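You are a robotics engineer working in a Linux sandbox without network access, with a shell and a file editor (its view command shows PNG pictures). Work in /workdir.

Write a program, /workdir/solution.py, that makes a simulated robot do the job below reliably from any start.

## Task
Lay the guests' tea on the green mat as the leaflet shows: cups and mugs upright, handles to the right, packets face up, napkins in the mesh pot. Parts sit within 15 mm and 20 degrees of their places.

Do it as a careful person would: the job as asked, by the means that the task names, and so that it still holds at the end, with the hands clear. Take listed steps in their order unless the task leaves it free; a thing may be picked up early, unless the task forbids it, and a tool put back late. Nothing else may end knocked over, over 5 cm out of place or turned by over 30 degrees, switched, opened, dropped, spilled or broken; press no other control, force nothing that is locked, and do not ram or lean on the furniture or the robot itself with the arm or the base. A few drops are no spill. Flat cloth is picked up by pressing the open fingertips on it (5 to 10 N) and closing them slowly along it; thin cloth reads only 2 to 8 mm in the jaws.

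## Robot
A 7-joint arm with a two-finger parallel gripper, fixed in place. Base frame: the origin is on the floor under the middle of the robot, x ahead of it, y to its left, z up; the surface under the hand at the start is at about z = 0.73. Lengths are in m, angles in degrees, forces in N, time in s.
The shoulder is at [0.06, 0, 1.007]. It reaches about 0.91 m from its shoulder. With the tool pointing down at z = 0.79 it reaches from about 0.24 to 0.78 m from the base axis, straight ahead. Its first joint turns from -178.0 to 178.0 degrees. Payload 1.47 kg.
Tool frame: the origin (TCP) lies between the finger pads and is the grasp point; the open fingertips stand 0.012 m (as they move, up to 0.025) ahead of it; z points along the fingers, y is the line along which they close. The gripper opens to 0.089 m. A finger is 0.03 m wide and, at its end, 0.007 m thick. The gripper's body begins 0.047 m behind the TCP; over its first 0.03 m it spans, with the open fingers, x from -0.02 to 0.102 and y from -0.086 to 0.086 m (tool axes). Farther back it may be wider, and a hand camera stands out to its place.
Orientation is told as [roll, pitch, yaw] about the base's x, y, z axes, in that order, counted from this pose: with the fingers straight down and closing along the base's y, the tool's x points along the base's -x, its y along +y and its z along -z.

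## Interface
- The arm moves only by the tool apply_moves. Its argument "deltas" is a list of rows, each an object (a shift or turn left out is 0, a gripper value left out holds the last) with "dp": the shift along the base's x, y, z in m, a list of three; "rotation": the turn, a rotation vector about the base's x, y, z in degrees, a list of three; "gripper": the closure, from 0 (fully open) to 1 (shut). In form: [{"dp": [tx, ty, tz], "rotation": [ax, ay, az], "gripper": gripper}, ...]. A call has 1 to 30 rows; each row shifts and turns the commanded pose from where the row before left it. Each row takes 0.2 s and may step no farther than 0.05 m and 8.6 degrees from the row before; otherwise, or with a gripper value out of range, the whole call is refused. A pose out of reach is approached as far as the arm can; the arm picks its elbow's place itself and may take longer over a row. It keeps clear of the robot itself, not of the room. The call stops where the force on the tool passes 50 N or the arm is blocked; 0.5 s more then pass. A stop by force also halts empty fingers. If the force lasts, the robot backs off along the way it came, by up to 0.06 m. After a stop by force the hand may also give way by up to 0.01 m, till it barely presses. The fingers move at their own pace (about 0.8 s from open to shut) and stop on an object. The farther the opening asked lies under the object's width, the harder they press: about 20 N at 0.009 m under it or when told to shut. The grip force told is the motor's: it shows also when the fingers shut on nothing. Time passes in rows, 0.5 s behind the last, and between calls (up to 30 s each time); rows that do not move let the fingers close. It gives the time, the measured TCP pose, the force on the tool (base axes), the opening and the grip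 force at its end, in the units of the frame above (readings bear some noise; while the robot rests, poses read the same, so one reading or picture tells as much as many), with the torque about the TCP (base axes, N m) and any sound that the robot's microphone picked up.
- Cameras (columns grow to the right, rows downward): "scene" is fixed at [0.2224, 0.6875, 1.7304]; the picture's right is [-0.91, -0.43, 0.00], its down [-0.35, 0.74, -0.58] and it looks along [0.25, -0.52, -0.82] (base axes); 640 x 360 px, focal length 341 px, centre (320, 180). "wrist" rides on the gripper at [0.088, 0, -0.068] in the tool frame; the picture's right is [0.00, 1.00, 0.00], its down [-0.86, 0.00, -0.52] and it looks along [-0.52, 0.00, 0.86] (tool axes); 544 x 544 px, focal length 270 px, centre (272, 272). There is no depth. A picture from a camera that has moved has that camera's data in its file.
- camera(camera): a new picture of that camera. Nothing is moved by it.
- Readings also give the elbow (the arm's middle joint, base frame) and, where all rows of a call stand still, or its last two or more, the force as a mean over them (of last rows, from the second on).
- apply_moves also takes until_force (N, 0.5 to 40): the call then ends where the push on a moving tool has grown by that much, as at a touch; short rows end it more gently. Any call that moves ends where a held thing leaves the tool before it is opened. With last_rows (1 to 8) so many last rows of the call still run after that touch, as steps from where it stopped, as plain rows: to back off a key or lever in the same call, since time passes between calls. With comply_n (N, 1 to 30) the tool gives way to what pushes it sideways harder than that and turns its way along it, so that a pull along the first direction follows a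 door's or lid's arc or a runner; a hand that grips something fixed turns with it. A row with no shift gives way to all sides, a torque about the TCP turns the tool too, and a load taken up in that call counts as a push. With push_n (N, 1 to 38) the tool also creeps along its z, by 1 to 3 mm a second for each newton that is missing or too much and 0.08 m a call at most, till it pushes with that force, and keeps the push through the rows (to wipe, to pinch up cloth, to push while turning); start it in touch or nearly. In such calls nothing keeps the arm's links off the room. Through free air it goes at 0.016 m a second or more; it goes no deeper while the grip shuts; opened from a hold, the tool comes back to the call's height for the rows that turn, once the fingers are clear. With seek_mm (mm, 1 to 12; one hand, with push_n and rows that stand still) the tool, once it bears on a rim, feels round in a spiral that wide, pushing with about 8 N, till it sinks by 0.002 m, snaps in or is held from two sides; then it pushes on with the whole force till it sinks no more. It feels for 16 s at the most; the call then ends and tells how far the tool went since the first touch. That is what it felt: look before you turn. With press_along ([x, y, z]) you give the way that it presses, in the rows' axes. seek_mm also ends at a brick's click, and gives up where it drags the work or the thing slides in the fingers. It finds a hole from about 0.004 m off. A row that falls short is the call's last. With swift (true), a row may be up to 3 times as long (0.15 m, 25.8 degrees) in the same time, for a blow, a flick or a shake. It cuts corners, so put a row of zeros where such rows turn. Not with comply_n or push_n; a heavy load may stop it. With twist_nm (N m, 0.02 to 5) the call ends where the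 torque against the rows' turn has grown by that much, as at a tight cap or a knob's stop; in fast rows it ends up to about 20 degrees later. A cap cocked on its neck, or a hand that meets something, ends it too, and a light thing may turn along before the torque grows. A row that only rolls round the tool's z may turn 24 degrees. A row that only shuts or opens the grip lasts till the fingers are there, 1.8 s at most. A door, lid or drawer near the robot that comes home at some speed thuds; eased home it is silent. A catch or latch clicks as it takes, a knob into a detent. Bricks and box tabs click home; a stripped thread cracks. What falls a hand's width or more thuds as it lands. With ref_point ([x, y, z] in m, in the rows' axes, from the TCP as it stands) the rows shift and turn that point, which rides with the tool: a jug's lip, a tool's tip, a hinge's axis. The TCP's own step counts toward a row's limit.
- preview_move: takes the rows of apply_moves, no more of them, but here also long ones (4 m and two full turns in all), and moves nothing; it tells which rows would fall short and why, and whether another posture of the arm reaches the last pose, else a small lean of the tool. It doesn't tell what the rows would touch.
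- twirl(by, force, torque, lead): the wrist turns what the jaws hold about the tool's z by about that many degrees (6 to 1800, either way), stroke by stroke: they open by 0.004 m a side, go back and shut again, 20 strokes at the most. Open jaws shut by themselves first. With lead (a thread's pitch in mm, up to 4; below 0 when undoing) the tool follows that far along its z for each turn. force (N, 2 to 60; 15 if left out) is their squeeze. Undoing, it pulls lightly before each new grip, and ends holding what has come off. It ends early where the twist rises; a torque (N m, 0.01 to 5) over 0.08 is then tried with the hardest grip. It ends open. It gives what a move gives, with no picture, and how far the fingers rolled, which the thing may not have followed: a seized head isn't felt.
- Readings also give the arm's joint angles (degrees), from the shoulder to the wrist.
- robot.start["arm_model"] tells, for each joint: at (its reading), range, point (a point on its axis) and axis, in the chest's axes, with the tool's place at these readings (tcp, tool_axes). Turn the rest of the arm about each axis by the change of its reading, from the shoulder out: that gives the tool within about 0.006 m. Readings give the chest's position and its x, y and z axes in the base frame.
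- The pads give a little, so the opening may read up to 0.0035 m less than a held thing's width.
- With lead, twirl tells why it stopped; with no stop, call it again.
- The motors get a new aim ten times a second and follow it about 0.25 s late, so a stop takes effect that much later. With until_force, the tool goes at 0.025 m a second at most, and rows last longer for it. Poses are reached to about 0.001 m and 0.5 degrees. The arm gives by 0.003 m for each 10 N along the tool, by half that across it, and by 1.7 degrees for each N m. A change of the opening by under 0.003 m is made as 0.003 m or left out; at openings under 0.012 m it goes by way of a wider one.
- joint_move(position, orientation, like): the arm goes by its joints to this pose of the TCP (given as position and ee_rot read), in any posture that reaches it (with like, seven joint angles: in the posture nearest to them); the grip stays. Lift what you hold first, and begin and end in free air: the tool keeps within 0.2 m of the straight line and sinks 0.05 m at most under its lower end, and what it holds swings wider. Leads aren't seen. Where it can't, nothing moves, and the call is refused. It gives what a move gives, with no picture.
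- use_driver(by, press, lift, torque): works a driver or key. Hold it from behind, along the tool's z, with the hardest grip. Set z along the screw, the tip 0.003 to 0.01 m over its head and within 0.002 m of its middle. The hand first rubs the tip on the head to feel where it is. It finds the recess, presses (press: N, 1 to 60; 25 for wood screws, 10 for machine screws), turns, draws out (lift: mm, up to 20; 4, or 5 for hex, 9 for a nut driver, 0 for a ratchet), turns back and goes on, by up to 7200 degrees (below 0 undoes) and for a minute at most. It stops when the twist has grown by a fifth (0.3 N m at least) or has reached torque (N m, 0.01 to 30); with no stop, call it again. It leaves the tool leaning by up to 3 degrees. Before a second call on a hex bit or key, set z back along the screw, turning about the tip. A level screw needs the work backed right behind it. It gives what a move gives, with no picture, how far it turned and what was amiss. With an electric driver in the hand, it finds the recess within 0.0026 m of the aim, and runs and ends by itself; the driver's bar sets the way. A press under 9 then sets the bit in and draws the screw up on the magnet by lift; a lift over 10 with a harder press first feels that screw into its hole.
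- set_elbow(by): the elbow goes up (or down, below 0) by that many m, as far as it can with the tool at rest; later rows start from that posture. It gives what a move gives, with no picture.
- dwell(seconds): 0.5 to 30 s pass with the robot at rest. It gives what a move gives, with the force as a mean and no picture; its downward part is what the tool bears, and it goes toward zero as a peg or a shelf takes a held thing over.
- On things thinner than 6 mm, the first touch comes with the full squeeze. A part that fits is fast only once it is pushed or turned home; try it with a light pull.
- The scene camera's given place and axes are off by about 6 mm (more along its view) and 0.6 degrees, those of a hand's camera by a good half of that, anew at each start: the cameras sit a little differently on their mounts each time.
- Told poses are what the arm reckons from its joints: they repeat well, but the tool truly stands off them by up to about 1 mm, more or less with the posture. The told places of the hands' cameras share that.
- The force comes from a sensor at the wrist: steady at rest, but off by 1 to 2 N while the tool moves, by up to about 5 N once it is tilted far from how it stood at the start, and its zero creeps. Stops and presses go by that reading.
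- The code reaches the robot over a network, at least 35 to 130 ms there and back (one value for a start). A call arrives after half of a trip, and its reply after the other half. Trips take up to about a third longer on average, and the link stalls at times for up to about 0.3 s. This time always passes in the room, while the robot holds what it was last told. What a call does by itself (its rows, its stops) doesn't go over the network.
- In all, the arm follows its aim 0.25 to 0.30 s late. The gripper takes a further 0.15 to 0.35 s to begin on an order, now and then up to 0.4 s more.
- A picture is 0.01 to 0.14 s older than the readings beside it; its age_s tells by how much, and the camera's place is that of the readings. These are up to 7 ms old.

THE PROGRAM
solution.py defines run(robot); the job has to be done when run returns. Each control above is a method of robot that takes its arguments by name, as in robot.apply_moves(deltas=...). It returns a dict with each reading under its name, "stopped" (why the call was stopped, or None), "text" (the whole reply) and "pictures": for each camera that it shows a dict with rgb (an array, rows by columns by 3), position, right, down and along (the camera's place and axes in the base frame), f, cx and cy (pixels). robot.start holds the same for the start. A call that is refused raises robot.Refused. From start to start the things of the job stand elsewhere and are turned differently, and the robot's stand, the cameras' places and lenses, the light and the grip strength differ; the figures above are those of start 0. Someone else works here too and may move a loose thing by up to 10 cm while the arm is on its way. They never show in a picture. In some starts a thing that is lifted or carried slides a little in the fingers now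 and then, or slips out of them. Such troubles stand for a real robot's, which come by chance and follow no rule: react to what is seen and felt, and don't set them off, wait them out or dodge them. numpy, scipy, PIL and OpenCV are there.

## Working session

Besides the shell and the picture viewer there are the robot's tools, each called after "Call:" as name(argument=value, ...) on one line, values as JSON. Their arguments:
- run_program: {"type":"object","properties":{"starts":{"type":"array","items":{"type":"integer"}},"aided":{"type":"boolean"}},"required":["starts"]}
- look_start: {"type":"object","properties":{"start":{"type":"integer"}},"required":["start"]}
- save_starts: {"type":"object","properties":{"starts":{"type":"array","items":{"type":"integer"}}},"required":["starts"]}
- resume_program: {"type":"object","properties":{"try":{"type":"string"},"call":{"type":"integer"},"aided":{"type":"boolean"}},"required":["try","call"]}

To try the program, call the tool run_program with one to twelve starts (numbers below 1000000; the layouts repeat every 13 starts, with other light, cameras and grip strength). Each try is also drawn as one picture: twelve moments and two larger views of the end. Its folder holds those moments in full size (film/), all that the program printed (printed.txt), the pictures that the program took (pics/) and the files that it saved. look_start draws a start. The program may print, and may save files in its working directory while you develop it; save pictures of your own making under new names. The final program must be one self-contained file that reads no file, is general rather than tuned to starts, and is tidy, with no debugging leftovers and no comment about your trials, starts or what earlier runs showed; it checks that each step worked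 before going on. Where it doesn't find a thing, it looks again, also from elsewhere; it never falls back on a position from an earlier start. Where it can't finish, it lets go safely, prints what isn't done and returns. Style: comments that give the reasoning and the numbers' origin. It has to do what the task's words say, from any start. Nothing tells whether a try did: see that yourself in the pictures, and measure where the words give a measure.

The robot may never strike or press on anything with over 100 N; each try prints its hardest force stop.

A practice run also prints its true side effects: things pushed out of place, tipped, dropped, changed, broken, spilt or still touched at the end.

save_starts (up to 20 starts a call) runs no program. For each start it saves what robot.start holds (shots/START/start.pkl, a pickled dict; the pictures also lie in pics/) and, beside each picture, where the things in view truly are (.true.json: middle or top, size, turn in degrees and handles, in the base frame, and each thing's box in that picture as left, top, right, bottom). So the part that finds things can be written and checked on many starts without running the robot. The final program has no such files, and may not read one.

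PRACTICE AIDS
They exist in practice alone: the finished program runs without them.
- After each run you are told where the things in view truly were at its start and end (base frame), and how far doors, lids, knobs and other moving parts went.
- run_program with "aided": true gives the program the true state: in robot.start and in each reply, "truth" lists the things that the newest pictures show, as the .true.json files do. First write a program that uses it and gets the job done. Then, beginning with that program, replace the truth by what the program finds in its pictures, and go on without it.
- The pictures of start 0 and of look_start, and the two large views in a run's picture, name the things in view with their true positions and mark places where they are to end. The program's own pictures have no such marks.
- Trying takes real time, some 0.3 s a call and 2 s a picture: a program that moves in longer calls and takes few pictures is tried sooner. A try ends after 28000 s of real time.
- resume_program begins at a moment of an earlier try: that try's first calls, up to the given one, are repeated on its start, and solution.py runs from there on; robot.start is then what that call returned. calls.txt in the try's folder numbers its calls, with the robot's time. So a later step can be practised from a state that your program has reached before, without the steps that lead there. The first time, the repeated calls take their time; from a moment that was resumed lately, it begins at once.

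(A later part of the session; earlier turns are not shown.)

```bash
cd /workdir && cat src/8_job.py
```

```text
# ---------------------------------------------------------------------------- the job

TABLE = 0.73                        # as the interface tells it; the calibration checks it
# Places in the mat's frame whose pictures cover the table within reach, and a second such round.
ROUNDS = ([(0, -0.36), (0.3, -0.36), (0.28, 0), (0.3, 0.4), (0, 0.4)],
          [(0, 0.65), (0.25, 0.6), (0.15, 0.25), (-0.05, 0), (0.15, -0.25), (0.1, -0.5)])


class Job:
    def __init__(self, robot):
        self.robot, self.arm = robot, Arm(robot)
        self.errors, self.tint = np.zeros(8), 0.0
        self.room = self.planner = self.home = None
        self.held = None            # (part, grips, hand pose in its frame) while the jaws hold it

    # ---- the first look round

    def picture(self):
        arm = self.arm
        return self.robot.camera(camera="wrist")["pictures"]["wrist"], arm.pose, arm.width, arm.joints[6]

    def shoot(self):
        return Shot(*self.picture(), self.errors, self.tint)

    def set_up(self):
        """Finds the mat and calibrates the hand camera on it. Returns a picture of it."""
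        arm, height = self.arm, TABLE + MAT_THICKNESS
        # Nothing on the table is higher than the leaflet's 0.27 m.
        arm.go(shift(z=max(0, height + 0.35 - arm.pose[2, 3])) @ arm.pose)
        # If it is not where the scene camera suggests, the hand camera looks all round.
        _, suggested = find_mat(Shot(self.robot.start["pictures"]["scene"]), height)
        for guess in [suggested] + [turn(Z, yaw) @ shift(0.48, 0, height) for yaw in (0, 45, 90, -45, -90)]:
            if not arm.kinematics.solve(viewing(guess[:3, 3], bearing(guess[:, 0]), 0, 0.4)[None])[1][0]:
                continue
            arm.change_posture(viewing(guess[:3, 3], bearing(guess[:, 0]), 0, 0.4))
            pictures = [self.picture()]
            score, mat = find_mat(Shot(*pictures[0]), height)
            if score < 0.55:
                continue
            # Views from opposite sides tell an error of the camera's mounting from one of the mat's place.
            for yaw, slope in ((80, -25), (0, 0), (-80, 25)):
                arm.go(viewing((mat @ shift(-0.02))[:3, 3], bearing(mat[:, 0]) + yaw, slope, 0.27))
                pictures.append(self.picture())
            arm.go(shift(z=height + 0.32 - arm.aim[2, 3]) @ arm.aim)
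            told, free = (calibrate([Shot(*picture) for picture in pictures], mat, levelled=levelled)
                          for levelled in (True, False))
            # The pictures tell the height only to 5 mm, so the told one holds unless another fits clearly better.
            mat, errors, quality = free if free[2] > told[2] + 0.08 else told
            if quality > 0.5:
                colours = [Shot(*picture, errors).sample(grid(mat, 0.14, 0.19, 0.005)) for picture in pictures]
                self.errors, self.tint = errors, np.nanmedian(colours, axis=(0, 1, 2)) - MAT_COLOUR
                self.room, self.home = Room(mat), viewing(mat[:3, 3], bearing(mat[:, 0]), 0, 0.4)
                self.planner = Planner(arm, self.room)
                return Shot(*pictures[0], self.errors, self.tint)
        raise Mishap("the mat was not found")

    def sweep(self, places):
        """Pictures of the places (in the mat's frame) from above everything on the table."""
        shots = []
        for place in places:
            point = (self.room.mat @ shift(*place))[:3, 3]
            yaw, slopes = bearing(point - self.arm.kinematics.shoulder), np.arange(0, 41, 10)
            hands = np.array([viewing(point, yaw, slope, 0.4 / np.cos(np.radians(slope))) for slope in slopes])
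            if self.reach(hands[cheapest(slopes / 30 + self.planner.strain(hands, OPEN), 5)]):
                shots.append(self.shoot())
        return shots

    def survey(self):
        """Finds the leaflet, the wall, the bare table and the parts."""
        shots = [self.set_up()]
        for places in ROUNDS:
            shots += self.sweep(places)
            if self.map_room(shots):
                return
        raise Mishap("the leaflet was not found, so no way is known to be free")

    def map_room(self, shots):
        room = self.room
        points, yaws = room.cells.reshape(-1, 3), bearing(room.mat[:, 0]) + np.arange(-45, 46, 1.5)
        finds = [find for shot in shots for find in search(LEAFLET, shot, points, yaws)]
        score, pose = max(finds, key=lambda find: find[0], default=(0, None))
        if score < LEAFLET.trust:
            return False
        room.fixtures += [solid.moved(pose) for solid in LEAFLET.solids]
        for shot in shots:
            room.note(shot)
        room.add_wall()
        self.assign(room.parts, shots)
        # Of two alike, the one nearer to the mat is taken first.
        for first, second in zip(room.parts, room.parts[1:]):
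            twins = first.name == second.name and not second.lost
            if twins and apart(second.pose, room.mat) < apart(first.pose, room.mat):
                first.shape, first.pose, second.shape, second.pose = second.shape, second.pose, first.shape, first.pose
        # Now that the parts are known, they can be told from what else lies on the table.
        room.votes[:] = 0
        for shot in shots:
            room.note(shot)
        return True

    def assign(self, parts, shots):
        """Gives the lost parts the best finds, anywhere on the table, that are not some other part."""
        room = self.room
        points = room.cells[ndimage.binary_dilation(room.top, iterations=3)]
        points = points[norm(points - self.arm.kinematics.shoulder) < 1.0]
        kinds = {part.name: part for part in parts}
        finds = [find for part in kinds.values() for shot in shots for find in self.finds(part, shot, points)]
        for _, shape, pose in sorted(finds, key=lambda find: -find[0]):
            part = next((part for part in parts if part.lost and part.name == shape.name), None)
            if part and not room.clashes(part, shape, pose):
                part.shape, part.pose, part.lost = shape, pose, False

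    # ---- looking at one part

    def finds(self, part, shot, points):
        """Trusted finds (score, shape, pose) of the part among the points."""
        room, eye = self.room, shot.pose[:3, 3]
        points = points[unit(eye - points)[:, 2] > 0.6]
        points = points[~room.hidden(eye, points, room.fixtures)]
        points[:, 2] = room.surface(points)
        in_base = np.zeros(len(points), bool)
        if part.base is not None and not part.base.lost:
            in_base = norm((points - part.base.pose[:3, 3])[:, :2]) < 0.027
            points[in_base, 2] = part.target()[2, 3]
        finds, propped = [], part.shapes[0].propped if part.missed else []
        for shape in part.shapes + propped:
            # The napkins stand nowhere but in the pot.
            for score, pose in search(shape, shot, points[in_base] if shape is NAPKINS[0] else points):
                # Where another part is known to be, the clearly better match counts. But a missed cup
                # may have fallen on a saucer; an empty saucer scores up to 0.9 as a cup.
                rivals = [0.87 if propped and other.shapes is SAUCER else polish(other.shape, shot, other.pose)[0]
                          for other in room.clashes(part, shape, pose)]
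                if score > shape.trust and score > max(rivals, default=0) + 0.05:
                    finds.append((score, shape, pose))
        return finds

    def view(self, point, distance, part=None, avoid=()):
        arm = self.arm
        if arm.width < OPEN - 0.005:
            arm.grip(OPEN)
        # With the upper arm upright, the first and third joint can wind up against each other.
        if abs(arm.joints[2]) > 60 or abs(arm.joints[4]) > 130 or arm.joints[5] < 10:
            self.unwind()
        for _ in range(2):
            if self.reach(self.planner.views(point, distance, part, avoid)):
                return self.shoot()
            if self.planner.route(self.home) is not None:
                break
            # No way at all leads on from here, as when a joint has come to its stop.
            self.unwind()
        raise Mishap("no view of it can be reached")

    def hunt(self, part):
        """Searches the whole table for a lost part, beginning where it was last seen."""
        points = apply(self.room.mat, [(*place, 0) for places in ROUNDS for place in places])
        if part.pose is not None:
            points = points[np.argsort(norm(points - part.pose[:3, 3]))]
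        for point in points:
            with contextlib.suppress(Mishap):
                self.assign([part], [self.view(point, 0.33)])
                if not part.lost:
                    return
        raise Mishap("it is nowhere to be seen")

    def update(self, part, shot, span):
        """Takes the best find of the part within the span from where it was. False if there is none."""
        before = part.pose
        finds = self.finds(part, shot, grid(shift(*before[:3, 3]), span, span, 0.003).reshape(-1, 3))
        if finds:
            _, part.shape, part.pose = max(finds, key=lambda find: find[0] - 0.3 * apart(find[2], before))
            if apart(part.pose, before) > 0.015:
                part.tried = []
        part.missed = not finds or part.missed and not part.laid()
        return bool(finds)

    def look(self, part):
        """Finds the part anew from right above it, or else from other sides and farther off."""
        if part.lost:
            self.hunt(part)
        room, used = self.room, []
        for distance in (0.25, 0.25, 0.3, 0.36, 0.42):
            aimed = part.middle()
            shot = self.view(aimed, distance, part, used)
            self.follow_mat(shot)
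            if not self.update(part, shot, 0.55 * distance):
                used.append(shot.pose[:3, 3])
                continue
            # Its neighbours may have been pushed.
            for other in room.found():
                near = other is not part and apart(other.pose, part.pose) < 0.2
                if near and self.still_there(other, shot, 0.004) is False:
                    self.update(other, shot, 0.1)
            room.note(shot)
            if norm((part.middle() - aimed)[:2]) < 0.04:
                if part.shape in SPOON and self.face_down(part, shot):
                    part.shape = FACE_DOWN
                return
        part.lost = True
        raise Mishap("it is not to be seen")

    def face_down(self, spoon, shot):
        """Whether the spoon has turned over. A doubt is settled from close by."""
        if rim_light(shot, spoon.pose) > 0.03:
            return False
        return rim_light(self.view(apply(spoon.pose, bowl_outline(0, 4)).mean(axis=0), 0.15, spoon), spoon.pose) < -0.06

    def follow_mat(self, shot):
        """If the picture does not show the mat where it was, finds it anew from high above."""
        room = self.room
        if self.shows(shot, MAT, room.mat, room.solids(), 0.004) is False:
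            shots = [self.view(room.mat[:3, 3], 0.36)]
            # The things on it spoil its outline, so the place where it was is tried too.
            guesses = room.mat, find_mat(shots[0], room.mat[2, 3])[1]
            fits = [calibrate(shots, guess, corrected=True) for guess in guesses]
            mat, _, quality = max(fits, key=lambda fit: fit[2])
            if quality > 0.3 and unlikeness(mat, room.mat) > 0.003:
                room.move_mat(mat)

    def still_there(self, part, shot, leeway):
        return self.shows(shot, part.shape, part.pose, self.room.solids(part) + part.solids()[:1], leeway)

    def shows(self, shot, shape, pose, solids, leeway):
        """Whether the marks that the solids leave in sight show the shape at the pose. None if none are in sight."""
        eye, marks = shot.pose[:3, 3], []
        for mark in shape.round_marks + shape.marks:
            points = apply(pose, mark.probes)
            hidden = self.room.hidden(eye, points + 0.008 * unit(eye - points), solids)
            plain = (np.isfinite(shot.sample(points)[..., 0]) & ~hidden).all(axis=0)
            if plain.mean() > 0.3:
                marks.append(Mark(mark.probes[:, plain], mark.test))
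        if not marks:
            return None
        # The tray and the spoon rest raise a part by up to 10 mm.
        for rise in (0, 0.005, 0.01):
            score, seen = polish(shape, shot, shift(z=rise) @ pose, marks)
            if score > 0.55 and unlikeness(shift(z=-rise) @ seen, pose) < leeway:
                return True
        return False

    # ---- moving the hand

    def drive(self, path):
        stopped = self.arm.follow(path)
        if stopped:
            raise Mishap(f"the arm stopped ({stopped})")

    def reach(self, goals):
        """Goes to the first of the goals to which there is a free way. False if there is none."""
        for goal in goals:
            path = self.planner.route(goal, self.held)
            if path is not None:
                self.drive(path)
                return True
        return False

    def travel(self, goal):
        if not self.reach([goal]):
            raise Mishap("there is no free way")

    def touch(self, goal, force):
        """Goes on in rows of 2 mm, so that a contact stays gentle. True if it met one."""
        start = self.arm.aim
        way = goal[:3, 3] - start[:3, 3]
        parts = np.linspace(0, 1, int(norm(way) / 0.002) + 2)[1:]
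        return bool(self.arm.follow([shift(*part * way) @ start for part in parts], force))

    def approach(self, part, grips, hand):
        """Brings the hand over the part, and makes sure that nobody has moved it meanwhile."""
        part.tried.append(hand)
        self.arm.grip(grips.opening)
        self.travel(grips.backed(part.pose @ hand, HOVER))
        # A view from here may be poor. Once looks from above have twice found it unmoved, they count.
        if len(part.tried) <= 2 and not self.still_there(part, self.shoot(), 0.016):
            raise Mishap("it is no longer where it was")

    def fetch(self, part, grips, grip):
        """Comes in to the part and takes it with the grip of that index."""
        arm, goal = self.arm, part.pose @ grips.hands[grip]
        self.approach(part, grips, grips.hands[grip])
        if grips.feel:
            blocked = arm.go(grips.backed(goal, 0.018), 4)
            if not blocked and self.touch(grips.backed(goal, -0.005), 2):
                # The fingertips come forward as they close.
                arm.go(grips.backed(arm.aim, 0.0007 + finger_reach(grips.width) - finger_reach(grips.opening)))
        else:
            blocked = arm.go(grips.backed(goal, 0.012), 4) or self.touch(goal, 4)
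            blocked = blocked and norm((arm.pose - goal)[:3, 3]) > 0.004
        if blocked:
            arm.go(grips.backed(goal, HOVER))
            raise Mishap("the fingers met something")
        self.seize(part, grips, grips.gripped[grip])
        part.pose = goal @ inverse(grips.gripped[grip])

    def seize(self, part, grips, hand):
        # 15 mm under its width gives the full squeeze.
        self.arm.grip(max(0, grips.width - 0.015))
        if not grips.holds(self.arm.width):
            self.arm.grip(grips.opening)
            self.arm.go(grips.backed(self.arm.aim, HOVER))
            raise Mishap("the jaws did not close on it")
        self.held = part, grips, hand

    def deliver(self, target):
        """Carries the held part till its frame is at the target, sets it down and opens a little."""
        _, grips, hand = self.held
        goal = target @ hand
        if grips.slanted:
            # A pinched saucer hangs down by about 10 degrees, and so lands 4 mm nearer to the hand.
            goal = shift(*0.004 * unit(goal[:2, 2])) @ goal
        self.travel(goal)
        if not grips.holds(self.arm.width):
            raise Mishap("it slipped out")
        if not self.arm.go(shift(z=0.012) @ goal, 3):
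            self.touch(shift(z=-0.002 if grips.slanted else -0.012) @ goal, 3)
        # If it has slid in the jaws it lands early, but by no more than the pads' length.
        if (self.arm.pose - goal)[2, 3] > 0.042:
            self.arm.go(shift(z=0.02) @ self.arm.aim)
            raise Mishap("it met something on the way down")
        self.arm.grip(grips.release)
        self.held = None

    def recover(self):
        """After a mishap: puts back what the jaws still hold, and draws the hand up."""
        arm = self.arm
        if self.held:
            part, grips, hand = self.held
            if grips.holds(arm.width):
                try:
                    self.deliver(part.pose)
                except Mishap:
                    self.touch(shift(z=self.room.table - arm.aim[2, 3]) @ arm.aim, 3)
            if self.held:
                below = arm.pose @ inverse(hand)
                part.pose = shift(*below[:2, 3], self.room.table) @ turn(Z, bearing(below[:, 0]))
            arm.grip(grips.release)
            self.held = None
            arm.go(grips.backed(arm.aim, 0.06), 6)

    def unwind(self):
        """Brings the arm back into its plain posture, high over the mat, where there is room for that."""
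        arm = self.arm
        arm.go(shift(z=max(0, (self.home - arm.aim)[2, 3])) @ arm.aim)
        arm.go(shift(*(self.home - arm.aim)[:3, 3]) @ arm.aim)
        arm.change_posture(self.home)

    # ---- moving a part

    def move(self, part, grips, targets, extra=0.0):
        """Takes the part to the best of the targets. False if there is no way to."""
        plan = self.planner.transfer(part, grips, np.array(targets), extra) if len(targets) else None
        if plan is None:
            return False
        grip, target = plan
        self.fetch(part, grips, grip)
        self.deliver(target)
        part.pose, part.tried, part.missed = target, [], False
        if part.shape.tipping and grips is part.shape.tipping[0]:
            _, quarter, part.shape = part.shape.tipping
            part.pose = target @ inverse(quarter)
            if part.shape.grips is None:
                self.tip_again(part)
        self.drive(blend(self.arm.aim, grips.backed(self.arm.aim, 0.06)))
        return True

    def tip_again(self, part):
        """Gives a cup its second quarter turn. In between, the open jaws stay round it so that it cannot roll off."""
        grips, quarter, upright = part.shape.tipping
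        part.tried.append(grips.hands[0])
        self.drive(blend(self.arm.aim, part.pose @ grips.hands[0]))
        self.seize(part, grips, grips.hands[0])
        target = part.pose @ part.shape.tipped()
        self.deliver(target)
        part.shape, part.pose, part.tried = upright, target @ inverse(quarter), []

    def park(self, part, shun=()):
        """Gets the part to where it is out of the way, and easy to take to its place. False if there is no way to."""
        shape = part.shape
        if shape is NAPKINS[0]:
            # Out of the pot they would not keep standing.
            return False
        part.parked.append(part.pose)

        def carry(grips, outline):
            poses, costs = self.planner.free_poses(part, outline, range(0, 360, 45), True, shun)
            costs += self.planner.prospects(part, poses)
            # It should not end as it has lain before.
            for before in part.parked:
                costs += [3 * ramp(unlikeness(pose, before), 0.12, 0.04) for pose in poses]
            best = cheapest(costs, 100)
            return self.move(part, grips, poses[best], costs[best])

        # Drawing it along is surer than a spare grip, so it gets the first three turns.
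        return (carry(shape.grips, shape.balls[:, :3]) or len(part.parked) <= 3 and self.draw(part)
                or shape.spare_grips and carry(shape.spare_grips, circle(norm(shape.balls[:, :2]).max(), 0, 16))
                or self.draw(part))

    def draw(self, part):
        """Presses a fingertip on a flat part that no grip reaches, and draws it nearer or clear of its neighbours."""
        plan = part.shape.presses and self.planner.pull(part)
        if not plan:
            return False
        arm, (hand, way) = self.arm, plan
        goal = part.pose @ hand
        self.approach(part, part.shape.presses, hand)
        if not arm.go(shift(z=0.015) @ goal, 4) and self.touch(shift(z=-0.008) @ goal, 2.5):
            # 4 N is well under what dents soft food.
            arm.drag(way, 4)
            part.pose, part.tried = shift(*(arm.pose - goal)[:2, 3]) @ part.pose, []
        self.drive(blend(arm.aim, shift(z=0.05) @ arm.aim))
        return True

    def make_room(self, part):
        """Parks the nearest of the parts that may keep the hand from the part or from its place."""
        others = self.room.movable(part)
        # One that is laid already is only taken if it is right beside the part.
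        costs = [(apart(other.pose, part.pose) + 0.13 if other.laid()
                  else min(apart(other.pose, part.pose), apart(other.pose, part.place)))
                 - other.shape.height + 0.1 * len(other.parked) for other in others]
        return any(costs[index] < 0.2 and self.put_aside(others[index], (part.pose, part.place))
                   for index in cheapest(costs, 3))

    def put_aside(self, part, shun=()):
        """Parks the part, unless a closer look shows that it is in its place after all. False if it cannot."""
        astray = not part.laid()
        self.look(part)
        if astray and part.laid():
            return True
        parked = self.park(part, shun)
        if parked:
            self.look(part)
        return parked

    def advance(self, part):
        """Makes the next move that the part needs. False if none is possible."""
        shape = part.shape
        if part.last_move():
            # Either end of the napkins may come up.
            for _ in range(1 if shape is part.shapes[0] else 2):
                if self.move(part, *part.last_move()):
                    return True
                part.pose = part.pose @ turn(Z, shape.period)
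            return self.park(part)
        stations, costs = self.planner.stations(part)
        # Where it cannot be tipped as it lies, it is first taken to a station as it is.
        ways = [(shape.tipping[0], shape.tipped()), (shape.grips, np.eye(4)), (shape.spare_grips, np.eye(4))]
        if shape.rolling and len(part.tried) > 1:
            ways.insert(0, shape.rolling)
        return (any(grips and self.move(part, grips, stations @ change, costs) for grips, change in ways)
                or self.draw(part))

    def lay(self, part):
        """Looks at the part and moves it, until it is seen in its place. Returns what hindered that, or None."""
        troubles, checking, part.tried = [], part.laid(), []
        # The longest honest way takes six moves; the rest is for mishaps.
        for attempt in range(20):
            try:
                obstacle = self.room.in_the_way(part)
                if obstacle and self.put_aside(obstacle):
                    continue
                self.look(part)
                if not part.based():
                    # Its base was pushed or had to make room, and comes first again.
                    self.park(part)
                    return None
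                if part.within(*(PASSABLE if checking or attempt > 7 else GOOD)):
                    return None
                # If grips keep failing, its neighbours may leave only poor ones.
                if len(part.tried) == 4 and self.make_room(part) or self.advance(part):
                    troubles, part.tried = [], []
                    continue
                if part.laid():
                    return None
                if not self.make_room(part):
                    raise Mishap("no grip on it can be reached")
            except Mishap as mishap:
                troubles.append(str(mishap))
                self.recover()
                # That leaves time for a failing grip to be ruled out, and for another way to be tried.
                if troubles[-6:] == 6 * troubles[-1:]:
                    break
        return troubles[-1] if troubles else "it would not stay in its place"

    def work(self):
        """Lays the parts in order, then checks them all and lays again any that are off. Returns the failures."""
        self.survey()
        parts = self.room.parts
        failures, due = dict.fromkeys(parts), parts
        for _ in range(3):
            # A part that is seen pushed from its place comes before all the later ones again.
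            for _ in range(2 * len(parts)):
                if due:
                    part = due[0]
                    failures[part] = self.lay(part) if part.based() else f"the {part.base.name} for it is not in place"
                    due = [other for other in parts if other in due[1:] or not (failures[other] or other.laid())]
            # This view also leaves the hand open and clear of everything.
            shot = self.view(self.room.mat[:3, 3], 0.34)
            self.follow_mat(shot)
            due = [part for part in parts
                   if failures[part] or not part.laid() or not self.still_there(part, shot, 0.008)]
            if not due:
                break
        return [f"the {part.name}: {reason or 'it is not in its place'}"
                for part, reason in failures.items() if reason or not part.laid()]


def run(robot):
    try:
        failures = Job(robot).work()
    except Mishap as mishap:
        failures = [f"the setting was given up, since {mishap}"]
    for failure in failures:
        print("Not done:", failure)
```

```bash
cd /workdir && grep -n "" runs/057_start205/log.txt | grep -v "  #" | sed -n '1,400p' | grep -n -A70 "forced drop 26" | cut -c1-220 | head -130
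```

```text
92:422:PRINT mishap fetch mug | forced drop 26
93-428:  finds [(1.01, 0, '(0.035 0.165 0.000 -7)')]
94-429:NOT THERE orange packet
95-430:  finds [(0.89, 0, '(0.082 0.074 0.000 2)')]
96-431:NOT THERE spoon
97-432:  finds [(0.8, 0, '(-0.014 0.019 0.000 -91)')]
98-433:LOOK mug 0 (0.035 0.165 0.000 -7) ERR [-0.7  0.4] dyaw 0 tilt 0 foot 0.734
99-434:FETCH mug [-0.    -0.     0.049] yaw 180 lean 0
100-448:DELIVER (0.085 0.166 0.000 -90)
101-464:  finds [(1.0, 0, '(0.085 0.165 0.000 -88)')]
102-465:NOT THERE spoon
103-466:  finds [(0.92, 0, '(-0.017 0.017 0.000 -89)'), (0.63, 0, '(-0.017 0.035 0.000 -90)')]
104-467:LOOK mug 0 (0.085 0.165 0.000 -88) ERR [-1.  -0.5] dyaw 2 tilt 0 foot 0.734
105-475:  finds [(1.0, 0, '(-0.115 -0.243 -0.004 -0)')]
106-476:LOOK saucer 0 (-0.115 -0.243 -0.004 -0) ERR [ 0.3 -0.7] dyaw 0 tilt 0 foot 0.730
107-477:FETCH saucer [-0.031 -0.054  0.03 ] yaw -30 lean 45
108-490:DELIVER (-0.075 0.141 0.000 30)
109-505:  finds [(1.0, 0, '(-0.076 0.140 0.000 -0)')]
110-506:NOT THERE mug
111-507:NOT THERE cup
112-508:  finds []
113-509:LOOK saucer 0 (-0.076 0.140 0.000 -0) ERR [0.1 0.5] dyaw 0 tilt 0 foot 0.734
114-517:  finds [(1.0, 0, '(-0.088 -0.412 -0.004 -0)')]
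115-518:LOOK saucer 0 (-0.088 -0.412 -0.004 -0) ERR [ 0.4 -0.3] dyaw 0 tilt 0 foot 0.730
116-519:FETCH saucer [-0.016 -0.061  0.03 ] yaw -15 lean 45
117-530:DELIVER (-0.075 -0.105 0.000 0)
118-543:  finds [(1.0, 0, '(-0.074 -0.105 0.000 -0)')]
119-544:NOT THERE mug
120-545:  finds []
121-546:LOOK saucer 0 (-0.074 -0.105 0.000 -0) ERR [0.6 0.3] dyaw 0 tilt 0 foot 0.734
122-558:  finds [(1.0, 1, '(-0.097 0.314 -0.004 180)')]
123-559:LOOK cup 1 (-0.097 0.314 -0.004 180) ERR [0.1 0.4] dyaw 0 tilt 180 foot 0.734
124-560:FETCH cup [0.006 0.    0.035] yaw -0 lean 30
125-573:DELIVER (-0.038 -0.401 0.025 -150)
126-593:DELIVER (-0.042 -0.404 0.027 93)
127-606:  finds [(1.01, 0, '(-0.021 -0.390 -0.004 42)')]
128-607:LOOK cup 0 (-0.021 -0.390 -0.004 42) ERR [-0.1 -0.5] dyaw -3 tilt 0 foot 0.730
129-608:FETCH cup [0.    0.    0.044] yaw 0 lean 0
130-619:DELIVER (-0.074 -0.105 0.005 -90)
131-635:  finds [(1.01, 0, '(-0.074 -0.105 0.005 -84)')]
132-636:LOOK cup 0 (-0.074 -0.105 0.005 -84) ERR [ 0.1 -0.2] dyaw -0 tilt 0 foot 0.738
133-644:  finds [(0.96, 1, '(-0.101 0.408 -0.004 -173)')]
134-645:LOOK cup 1 (-0.101 0.408 -0.004 -173) ERR [0.5 0.2] dyaw -2 tilt 180 foot 0.734
135-646:FETCH cup [0.006 0.    0.035] yaw -0 lean 30
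136-666:DELIVER (-0.038 -0.353 0.025 -150)
137-687:DELIVER (-0.042 -0.355 0.027 93)
138-692:DROP cup 15 40 (-0.009 -0.337 0.053 -150)
139-695:PRINT mishap fetch cup | forced drop 20
140-704:  finds [(0.99, 2, '(-0.029 -0.248 -0.004 147)')]
141-705:NOT THERE cup
142-709:  finds [(1.0, 2, '(-0.029 -0.248 -0.004 147)')]
143-710:LOOK cup 2 (-0.029 -0.248 -0.004 147) ERR [-19.8   1.8] dyaw 89 tilt 88 foot 0.706
144-711:FETCH cup [-0.02   0.     0.043] yaw -90 lean 0
145-724:DELIVER (-0.041 -0.293 -0.004 60)
146-734:  finds [(1.0, 2, '(-0.041 -0.294 -0.004 61)'), (0.88, 2, '(-0.037 -0.298 -0.004 53)')]
147-735:LOOK cup 2 (-0.041 -0.294 -0.004 61) ERR [ 0.6 20.5] dyaw 89 tilt 88 foot 0.706
148-736:FETCH cup [-0.01   0.     0.046] yaw -0 lean 30
149-746:DELIVER (-0.027 -0.268 0.043 -57)
150-758:  finds [(1.01, 0, '(-0.041 -0.291 -0.004 0)')]
151-759:NOT THERE mug
152-760:LOOK cup 0 (-0.041 -0.291 -0.004 0) ERR [-0.2 -0.6] dyaw -1 tilt 0 foot 0.730
153-761:FETCH cup [0.    0.    0.044] yaw 0 lean 0
154-769:DELIVER (-0.076 0.140 0.005 -90)
155-787:  finds [(1.01, 0, '(-0.077 0.139 0.005 -85)')]
156-788:NOT THERE mug
157-789:  finds []
158-790:LOOK cup 0 (-0.077 0.139 0.005 -85) ERR [-0.6 -0.5] dyaw -0 tilt 0 foot 0.738
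159-793:  finds [(0.96, 0, '(-0.017 0.018 0.000 -89)')]
160-794:NOT THERE mug
161-795:NOT THERE mug
162-796:  finds [(1.01, 0, '(0.086 0.168 0.000 -91)')]
```

```bash
cd /workdir && sed -n '790,1400p' runs/057_start205/log.txt | grep -v "  #" | cut -c1-200 | head -150
```

```text
LOOK cup 0 (-0.077 0.139 0.005 -85) ERR [-0.6 -0.5] dyaw -0 tilt 0 foot 0.738
  finds [(0.96, 0, '(-0.017 0.018 0.000 -89)')]
NOT THERE mug
NOT THERE mug
  finds [(1.01, 0, '(0.086 0.168 0.000 -91)')]
FACE False 0.49
LOOK spoon 0 (-0.017 0.018 0.000 -89) ERR [ 0.  -1.2] dyaw 0 tilt 0 foot 0.734
FETCH spoon [-0.045  0.     0.028] yaw -0 lean 15
DELIVER (-0.076 -0.178 0.000 0)
  finds [(0.96, 0, '(-0.076 -0.179 0.000 0)'), (0.66, 0, '(-0.092 -0.178 0.000 2)')]
NOT THERE blue packet
NOT THERE mug
FACE False 0.36
LOOK spoon 0 (-0.076 -0.179 0.000 0) ERR [ 2. -1.] dyaw 1 tilt 0 foot 0.734
  finds [(0.94, 0, '(0.234 0.470 -0.004 -21)')]
FACE False 0.17
LOOK spoon 0 (0.234 0.470 -0.004 -21) ERR [0.3 0.2] dyaw 1 tilt 0 foot 0.730
FETCH spoon [-0.045 -0.     0.029] yaw 180 lean 30
DELIVER (-0.017 -0.269 -0.004 45)
  finds [(0.81, 0, '(-0.017 -0.267 -0.004 42)')]
FACE False 0.26
LOOK spoon 0 (-0.017 -0.267 -0.004 42) ERR [0.2 2.7] dyaw -4 tilt 0 foot 0.730
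FETCH spoon [-0.045  0.     0.028] yaw -0 lean 15
DELIVER (-0.076 0.068 0.000 0)
  finds [(0.96, 0, '(-0.078 0.068 0.000 1)')]
NOT THERE orange packet
  finds [(0.85, 0, '(0.083 0.075 0.000 0)'), (0.71, 0, '(0.119 0.073 0.000 179)')]
NOT THERE purple packet
  finds []
NOT THERE mug
NOT THERE saucer
NOT THERE cup
FACE False 0.37
LOOK spoon 0 (-0.078 0.068 0.000 1) ERR [-0.  -0.1] dyaw 0 tilt 0 foot 0.734
  finds [(0.9, 0, '(0.129 0.275 -0.004 -0)')]
LOOK pot 0 (0.129 0.275 -0.004 -0) ERR [-1.5 -0.2] dyaw 0 tilt 0 foot 0.730
FETCH pot [0.    0.    0.073] yaw 0 lean 0
DELIVER (-0.045 0.000 0.000 0)
  finds [(0.96, 0, '(-0.044 -0.002 0.000 -0)')]
NOT THERE mug
LOOK pot 0 (-0.044 -0.002 0.000 -0) ERR [-0.2 -1.1] dyaw 0 tilt 0 foot 0.734
  finds [(0.96, 1, '(0.168 -0.303 -0.004 91)'), (0.63, 1, '(0.154 -0.302 -0.004 -91)')]
LOOK napkins 1 (0.168 -0.303 -0.004 91) ERR [ 0.1 -0.3] dyaw 0 tilt 90 foot 0.730
FETCH napkins [ 0.049 -0.     0.028] yaw 180 lean 25
DELIVER (-0.053 -0.002 0.063 180)
DROP napkins 28 31 (-0.003 -0.018 0.181 171)
PRINT mishap fetch napkins | forced drop 16
  finds [(0.85, 1, '(0.015 -0.131 0.000 -122)'), (0.63, 1, '(0.041 -0.142 0.000 72)')]
NOT THERE mug
  finds [(0.9, 1, '(0.014 -0.125 0.000 -120)')]
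LOOK napkins 1 (0.014 -0.125 0.000 -120) ERR [-0.4 -1.1] dyaw 0 tilt 79 foot 0.734
DRAW napkins False
DRAW napkins False
  finds [(1.0, 0, '(0.085 -0.152 0.000 -90)')]
LOOK mug 0 (0.085 -0.152 0.000 -90) ERR [0.5 0.6] dyaw -2 tilt 0 foot 0.734
FETCH mug [0.    0.    0.049] yaw 0 lean 0
DELIVER (-0.113 -0.413 -0.004 -45)
DROP mug 17 19 (-0.094 -0.383 0.045 -50)
PRINT mishap fetch mug | forced drop 32
  finds [(0.89, 1, '(0.014 -0.125 0.000 -120)')]
LOOK napkins 1 (0.014 -0.125 0.000 -120) ERR [-0.5 -1.3] dyaw 0 tilt 79 foot 0.734
FETCH napkins [-0.026 -0.     0.027] yaw 180 lean 15
DELIVER (0.103 -0.365 -0.004 -135)
  finds [(0.96, 1, '(0.106 -0.363 -0.004 -135)'), (0.96, 1, '(0.106 -0.363 -0.004 45)'), (0.77, 1, '(0.109 -0.366 -0.004 45)')]
LOOK napkins 1 (0.106 -0.363 -0.004 45) ERR [ 1.1 -0.3] dyaw 0 tilt 90 foot 0.730
FETCH napkins [ 0.053 -0.     0.029] yaw 180 lean 35
DELIVER (-0.053 -0.002 0.063 180)
  finds [(1.01, 0, '(-0.047 -0.001 0.005 -179)')]
LOOK napkins 0 (-0.047 -0.001 0.005 -179) ERR [0.3 0.7] dyaw 2 tilt 0 foot 0.738
  finds []
  finds []
  finds []
  finds []
  finds []
PRINT mishap look mug | it is not to be seen
  finds []
  finds []
  finds []
  finds [(0.86, 3, '(-0.095 -0.050 0.000 114)'), (0.85, 3, '(-0.079 -0.049 0.000 96)')]
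  finds []
  finds [(0.89, 3, '(-0.054 -0.053 0.000 61)'), (0.88, 3, '(-0.083 -0.048 0.000 98)'), (0.87, 3, '(-0.108 -0.060 0.000 135)'), (0.89, 3, '(-0.099 -0.055 0.000 119)')]
NOT THERE saucer
NOT THERE cup
  finds [(1.0, 0, '(-0.074 -0.104 0.005 -82)')]
NOT THERE cup
  finds []
NOT THERE spoon
  finds [(0.89, 0, '(-0.079 -0.179 0.000 -1)')]
LOOK mug 3 (-0.099 -0.055 0.000 119) ERR [-183.6 -221.6] dyaw -150 tilt 0 foot 0.734
FETCH mug [-0.043 -0.     0.058] yaw 180 lean 20
DELIVER (0.055 -0.259 -0.027 90)
  finds [(0.85, 2, '(0.080 -0.373 -0.004 -75)')]
  finds []
  finds []
  finds [(0.88, 2, '(0.084 -0.372 -0.004 -64)')]
LOOK mug 2 (0.084 -0.372 -0.004 -64) ERR [   1.3 -537.8] dyaw 26 tilt 0 foot 0.734
FETCH mug [-0.019  0.     0.046] yaw -0 lean 30
DELIVER (0.093 -0.364 0.058 -57)
  finds []
  finds [(0.9, 0, '(0.079 -0.388 -0.004 1)')]
LOOK mug 0 (0.079 -0.388 -0.004 1) ERR [  -3.7 -554. ] dyaw 92 tilt 0 foot 0.734
FETCH mug [0.    0.    0.049] yaw 0 lean 0
DELIVER (0.085 -0.152 0.000 -90)
  finds []
  finds [(0.89, 0, '(0.085 -0.152 0.000 -94)'), (0.85, 1, '(0.086 -0.150 0.000 -95)')]
NOT THERE cup
  finds []
LOOK mug 0 (0.085 -0.152 0.000 -94) ERR [   1.1 -317.7] dyaw -4 tilt 0 foot 0.734
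NOT THERE mug
NOT THERE cup
  finds []
  finds [(0.89, 0, '(0.085 -0.152 0.000 -94)'), (0.84, 1, '(0.085 -0.150 0.000 -96)')]
NOT THERE cup
  finds []
LOOK mug 0 (0.085 -0.152 0.000 -94) ERR [   0.6 -317.9] dyaw -4 tilt 0 foot 0.734
  finds []
  finds []
  finds [(0.99, 0, '(0.085 -0.152 0.000 -92)'), (0.87, 3, '(0.080 -0.148 0.000 144)')]
NOT THERE mug
  finds []
  finds [(1.01, 0, '(0.085 -0.153 0.000 -97)')]
LOOK cup 0 (0.085 -0.153 0.000 -97) ERR [-0.2 -0.4] dyaw -1 tilt 0 foot 0.734
FETCH cup [0.    0.    0.044] yaw 0 lean 0
NOT THERE cup
PRINT mishap fetch cup | it is no longer where it was
  finds [(1.01, 0, '(0.085 -0.153 0.000 -99)')]
NOT THERE pot
LOOK cup 0 (0.085 -0.153 0.000 -99) ERR [-0.2 -0.6] dyaw -2 tilt 0 foot 0.734
FETCH cup [-0.     0.     0.044] yaw 20 lean 0
NOT THERE cup
PRINT mishap fetch cup | it is no longer where it was
  finds [(1.01, 0, '(0.085 -0.153 0.000 -94)')]
NOT THERE mug
  finds []
NOT THERE pot
LOOK cup 0 (0.085 -0.153 0.000 -94) ERR [ 0.1 -0.7] dyaw 2 tilt 0 foot 0.734
FETCH cup [ 0.    -0.     0.044] yaw -160 lean 0
DELIVER (-0.074 -0.105 0.005 -90)
  finds [(1.01, 0, '(-0.075 -0.105 0.005 -95)')]
NOT THERE purple packet
NOT THERE mug
  finds []
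NOT THERE spoon
  finds []
NOT THERE napkins
  finds [(0.98, 0, '(-0.049 -0.017 0.005 178)')]
LOOK cup 0 (-0.075 -0.105 0.005 -95) ERR [ 0.4 -1.2] dyaw -2 tilt 0 foot 0.738
  finds [(1.0, 0, '(-0.045 -0.003 0.005 180)')]
NOT THERE orange packet
  finds []
```

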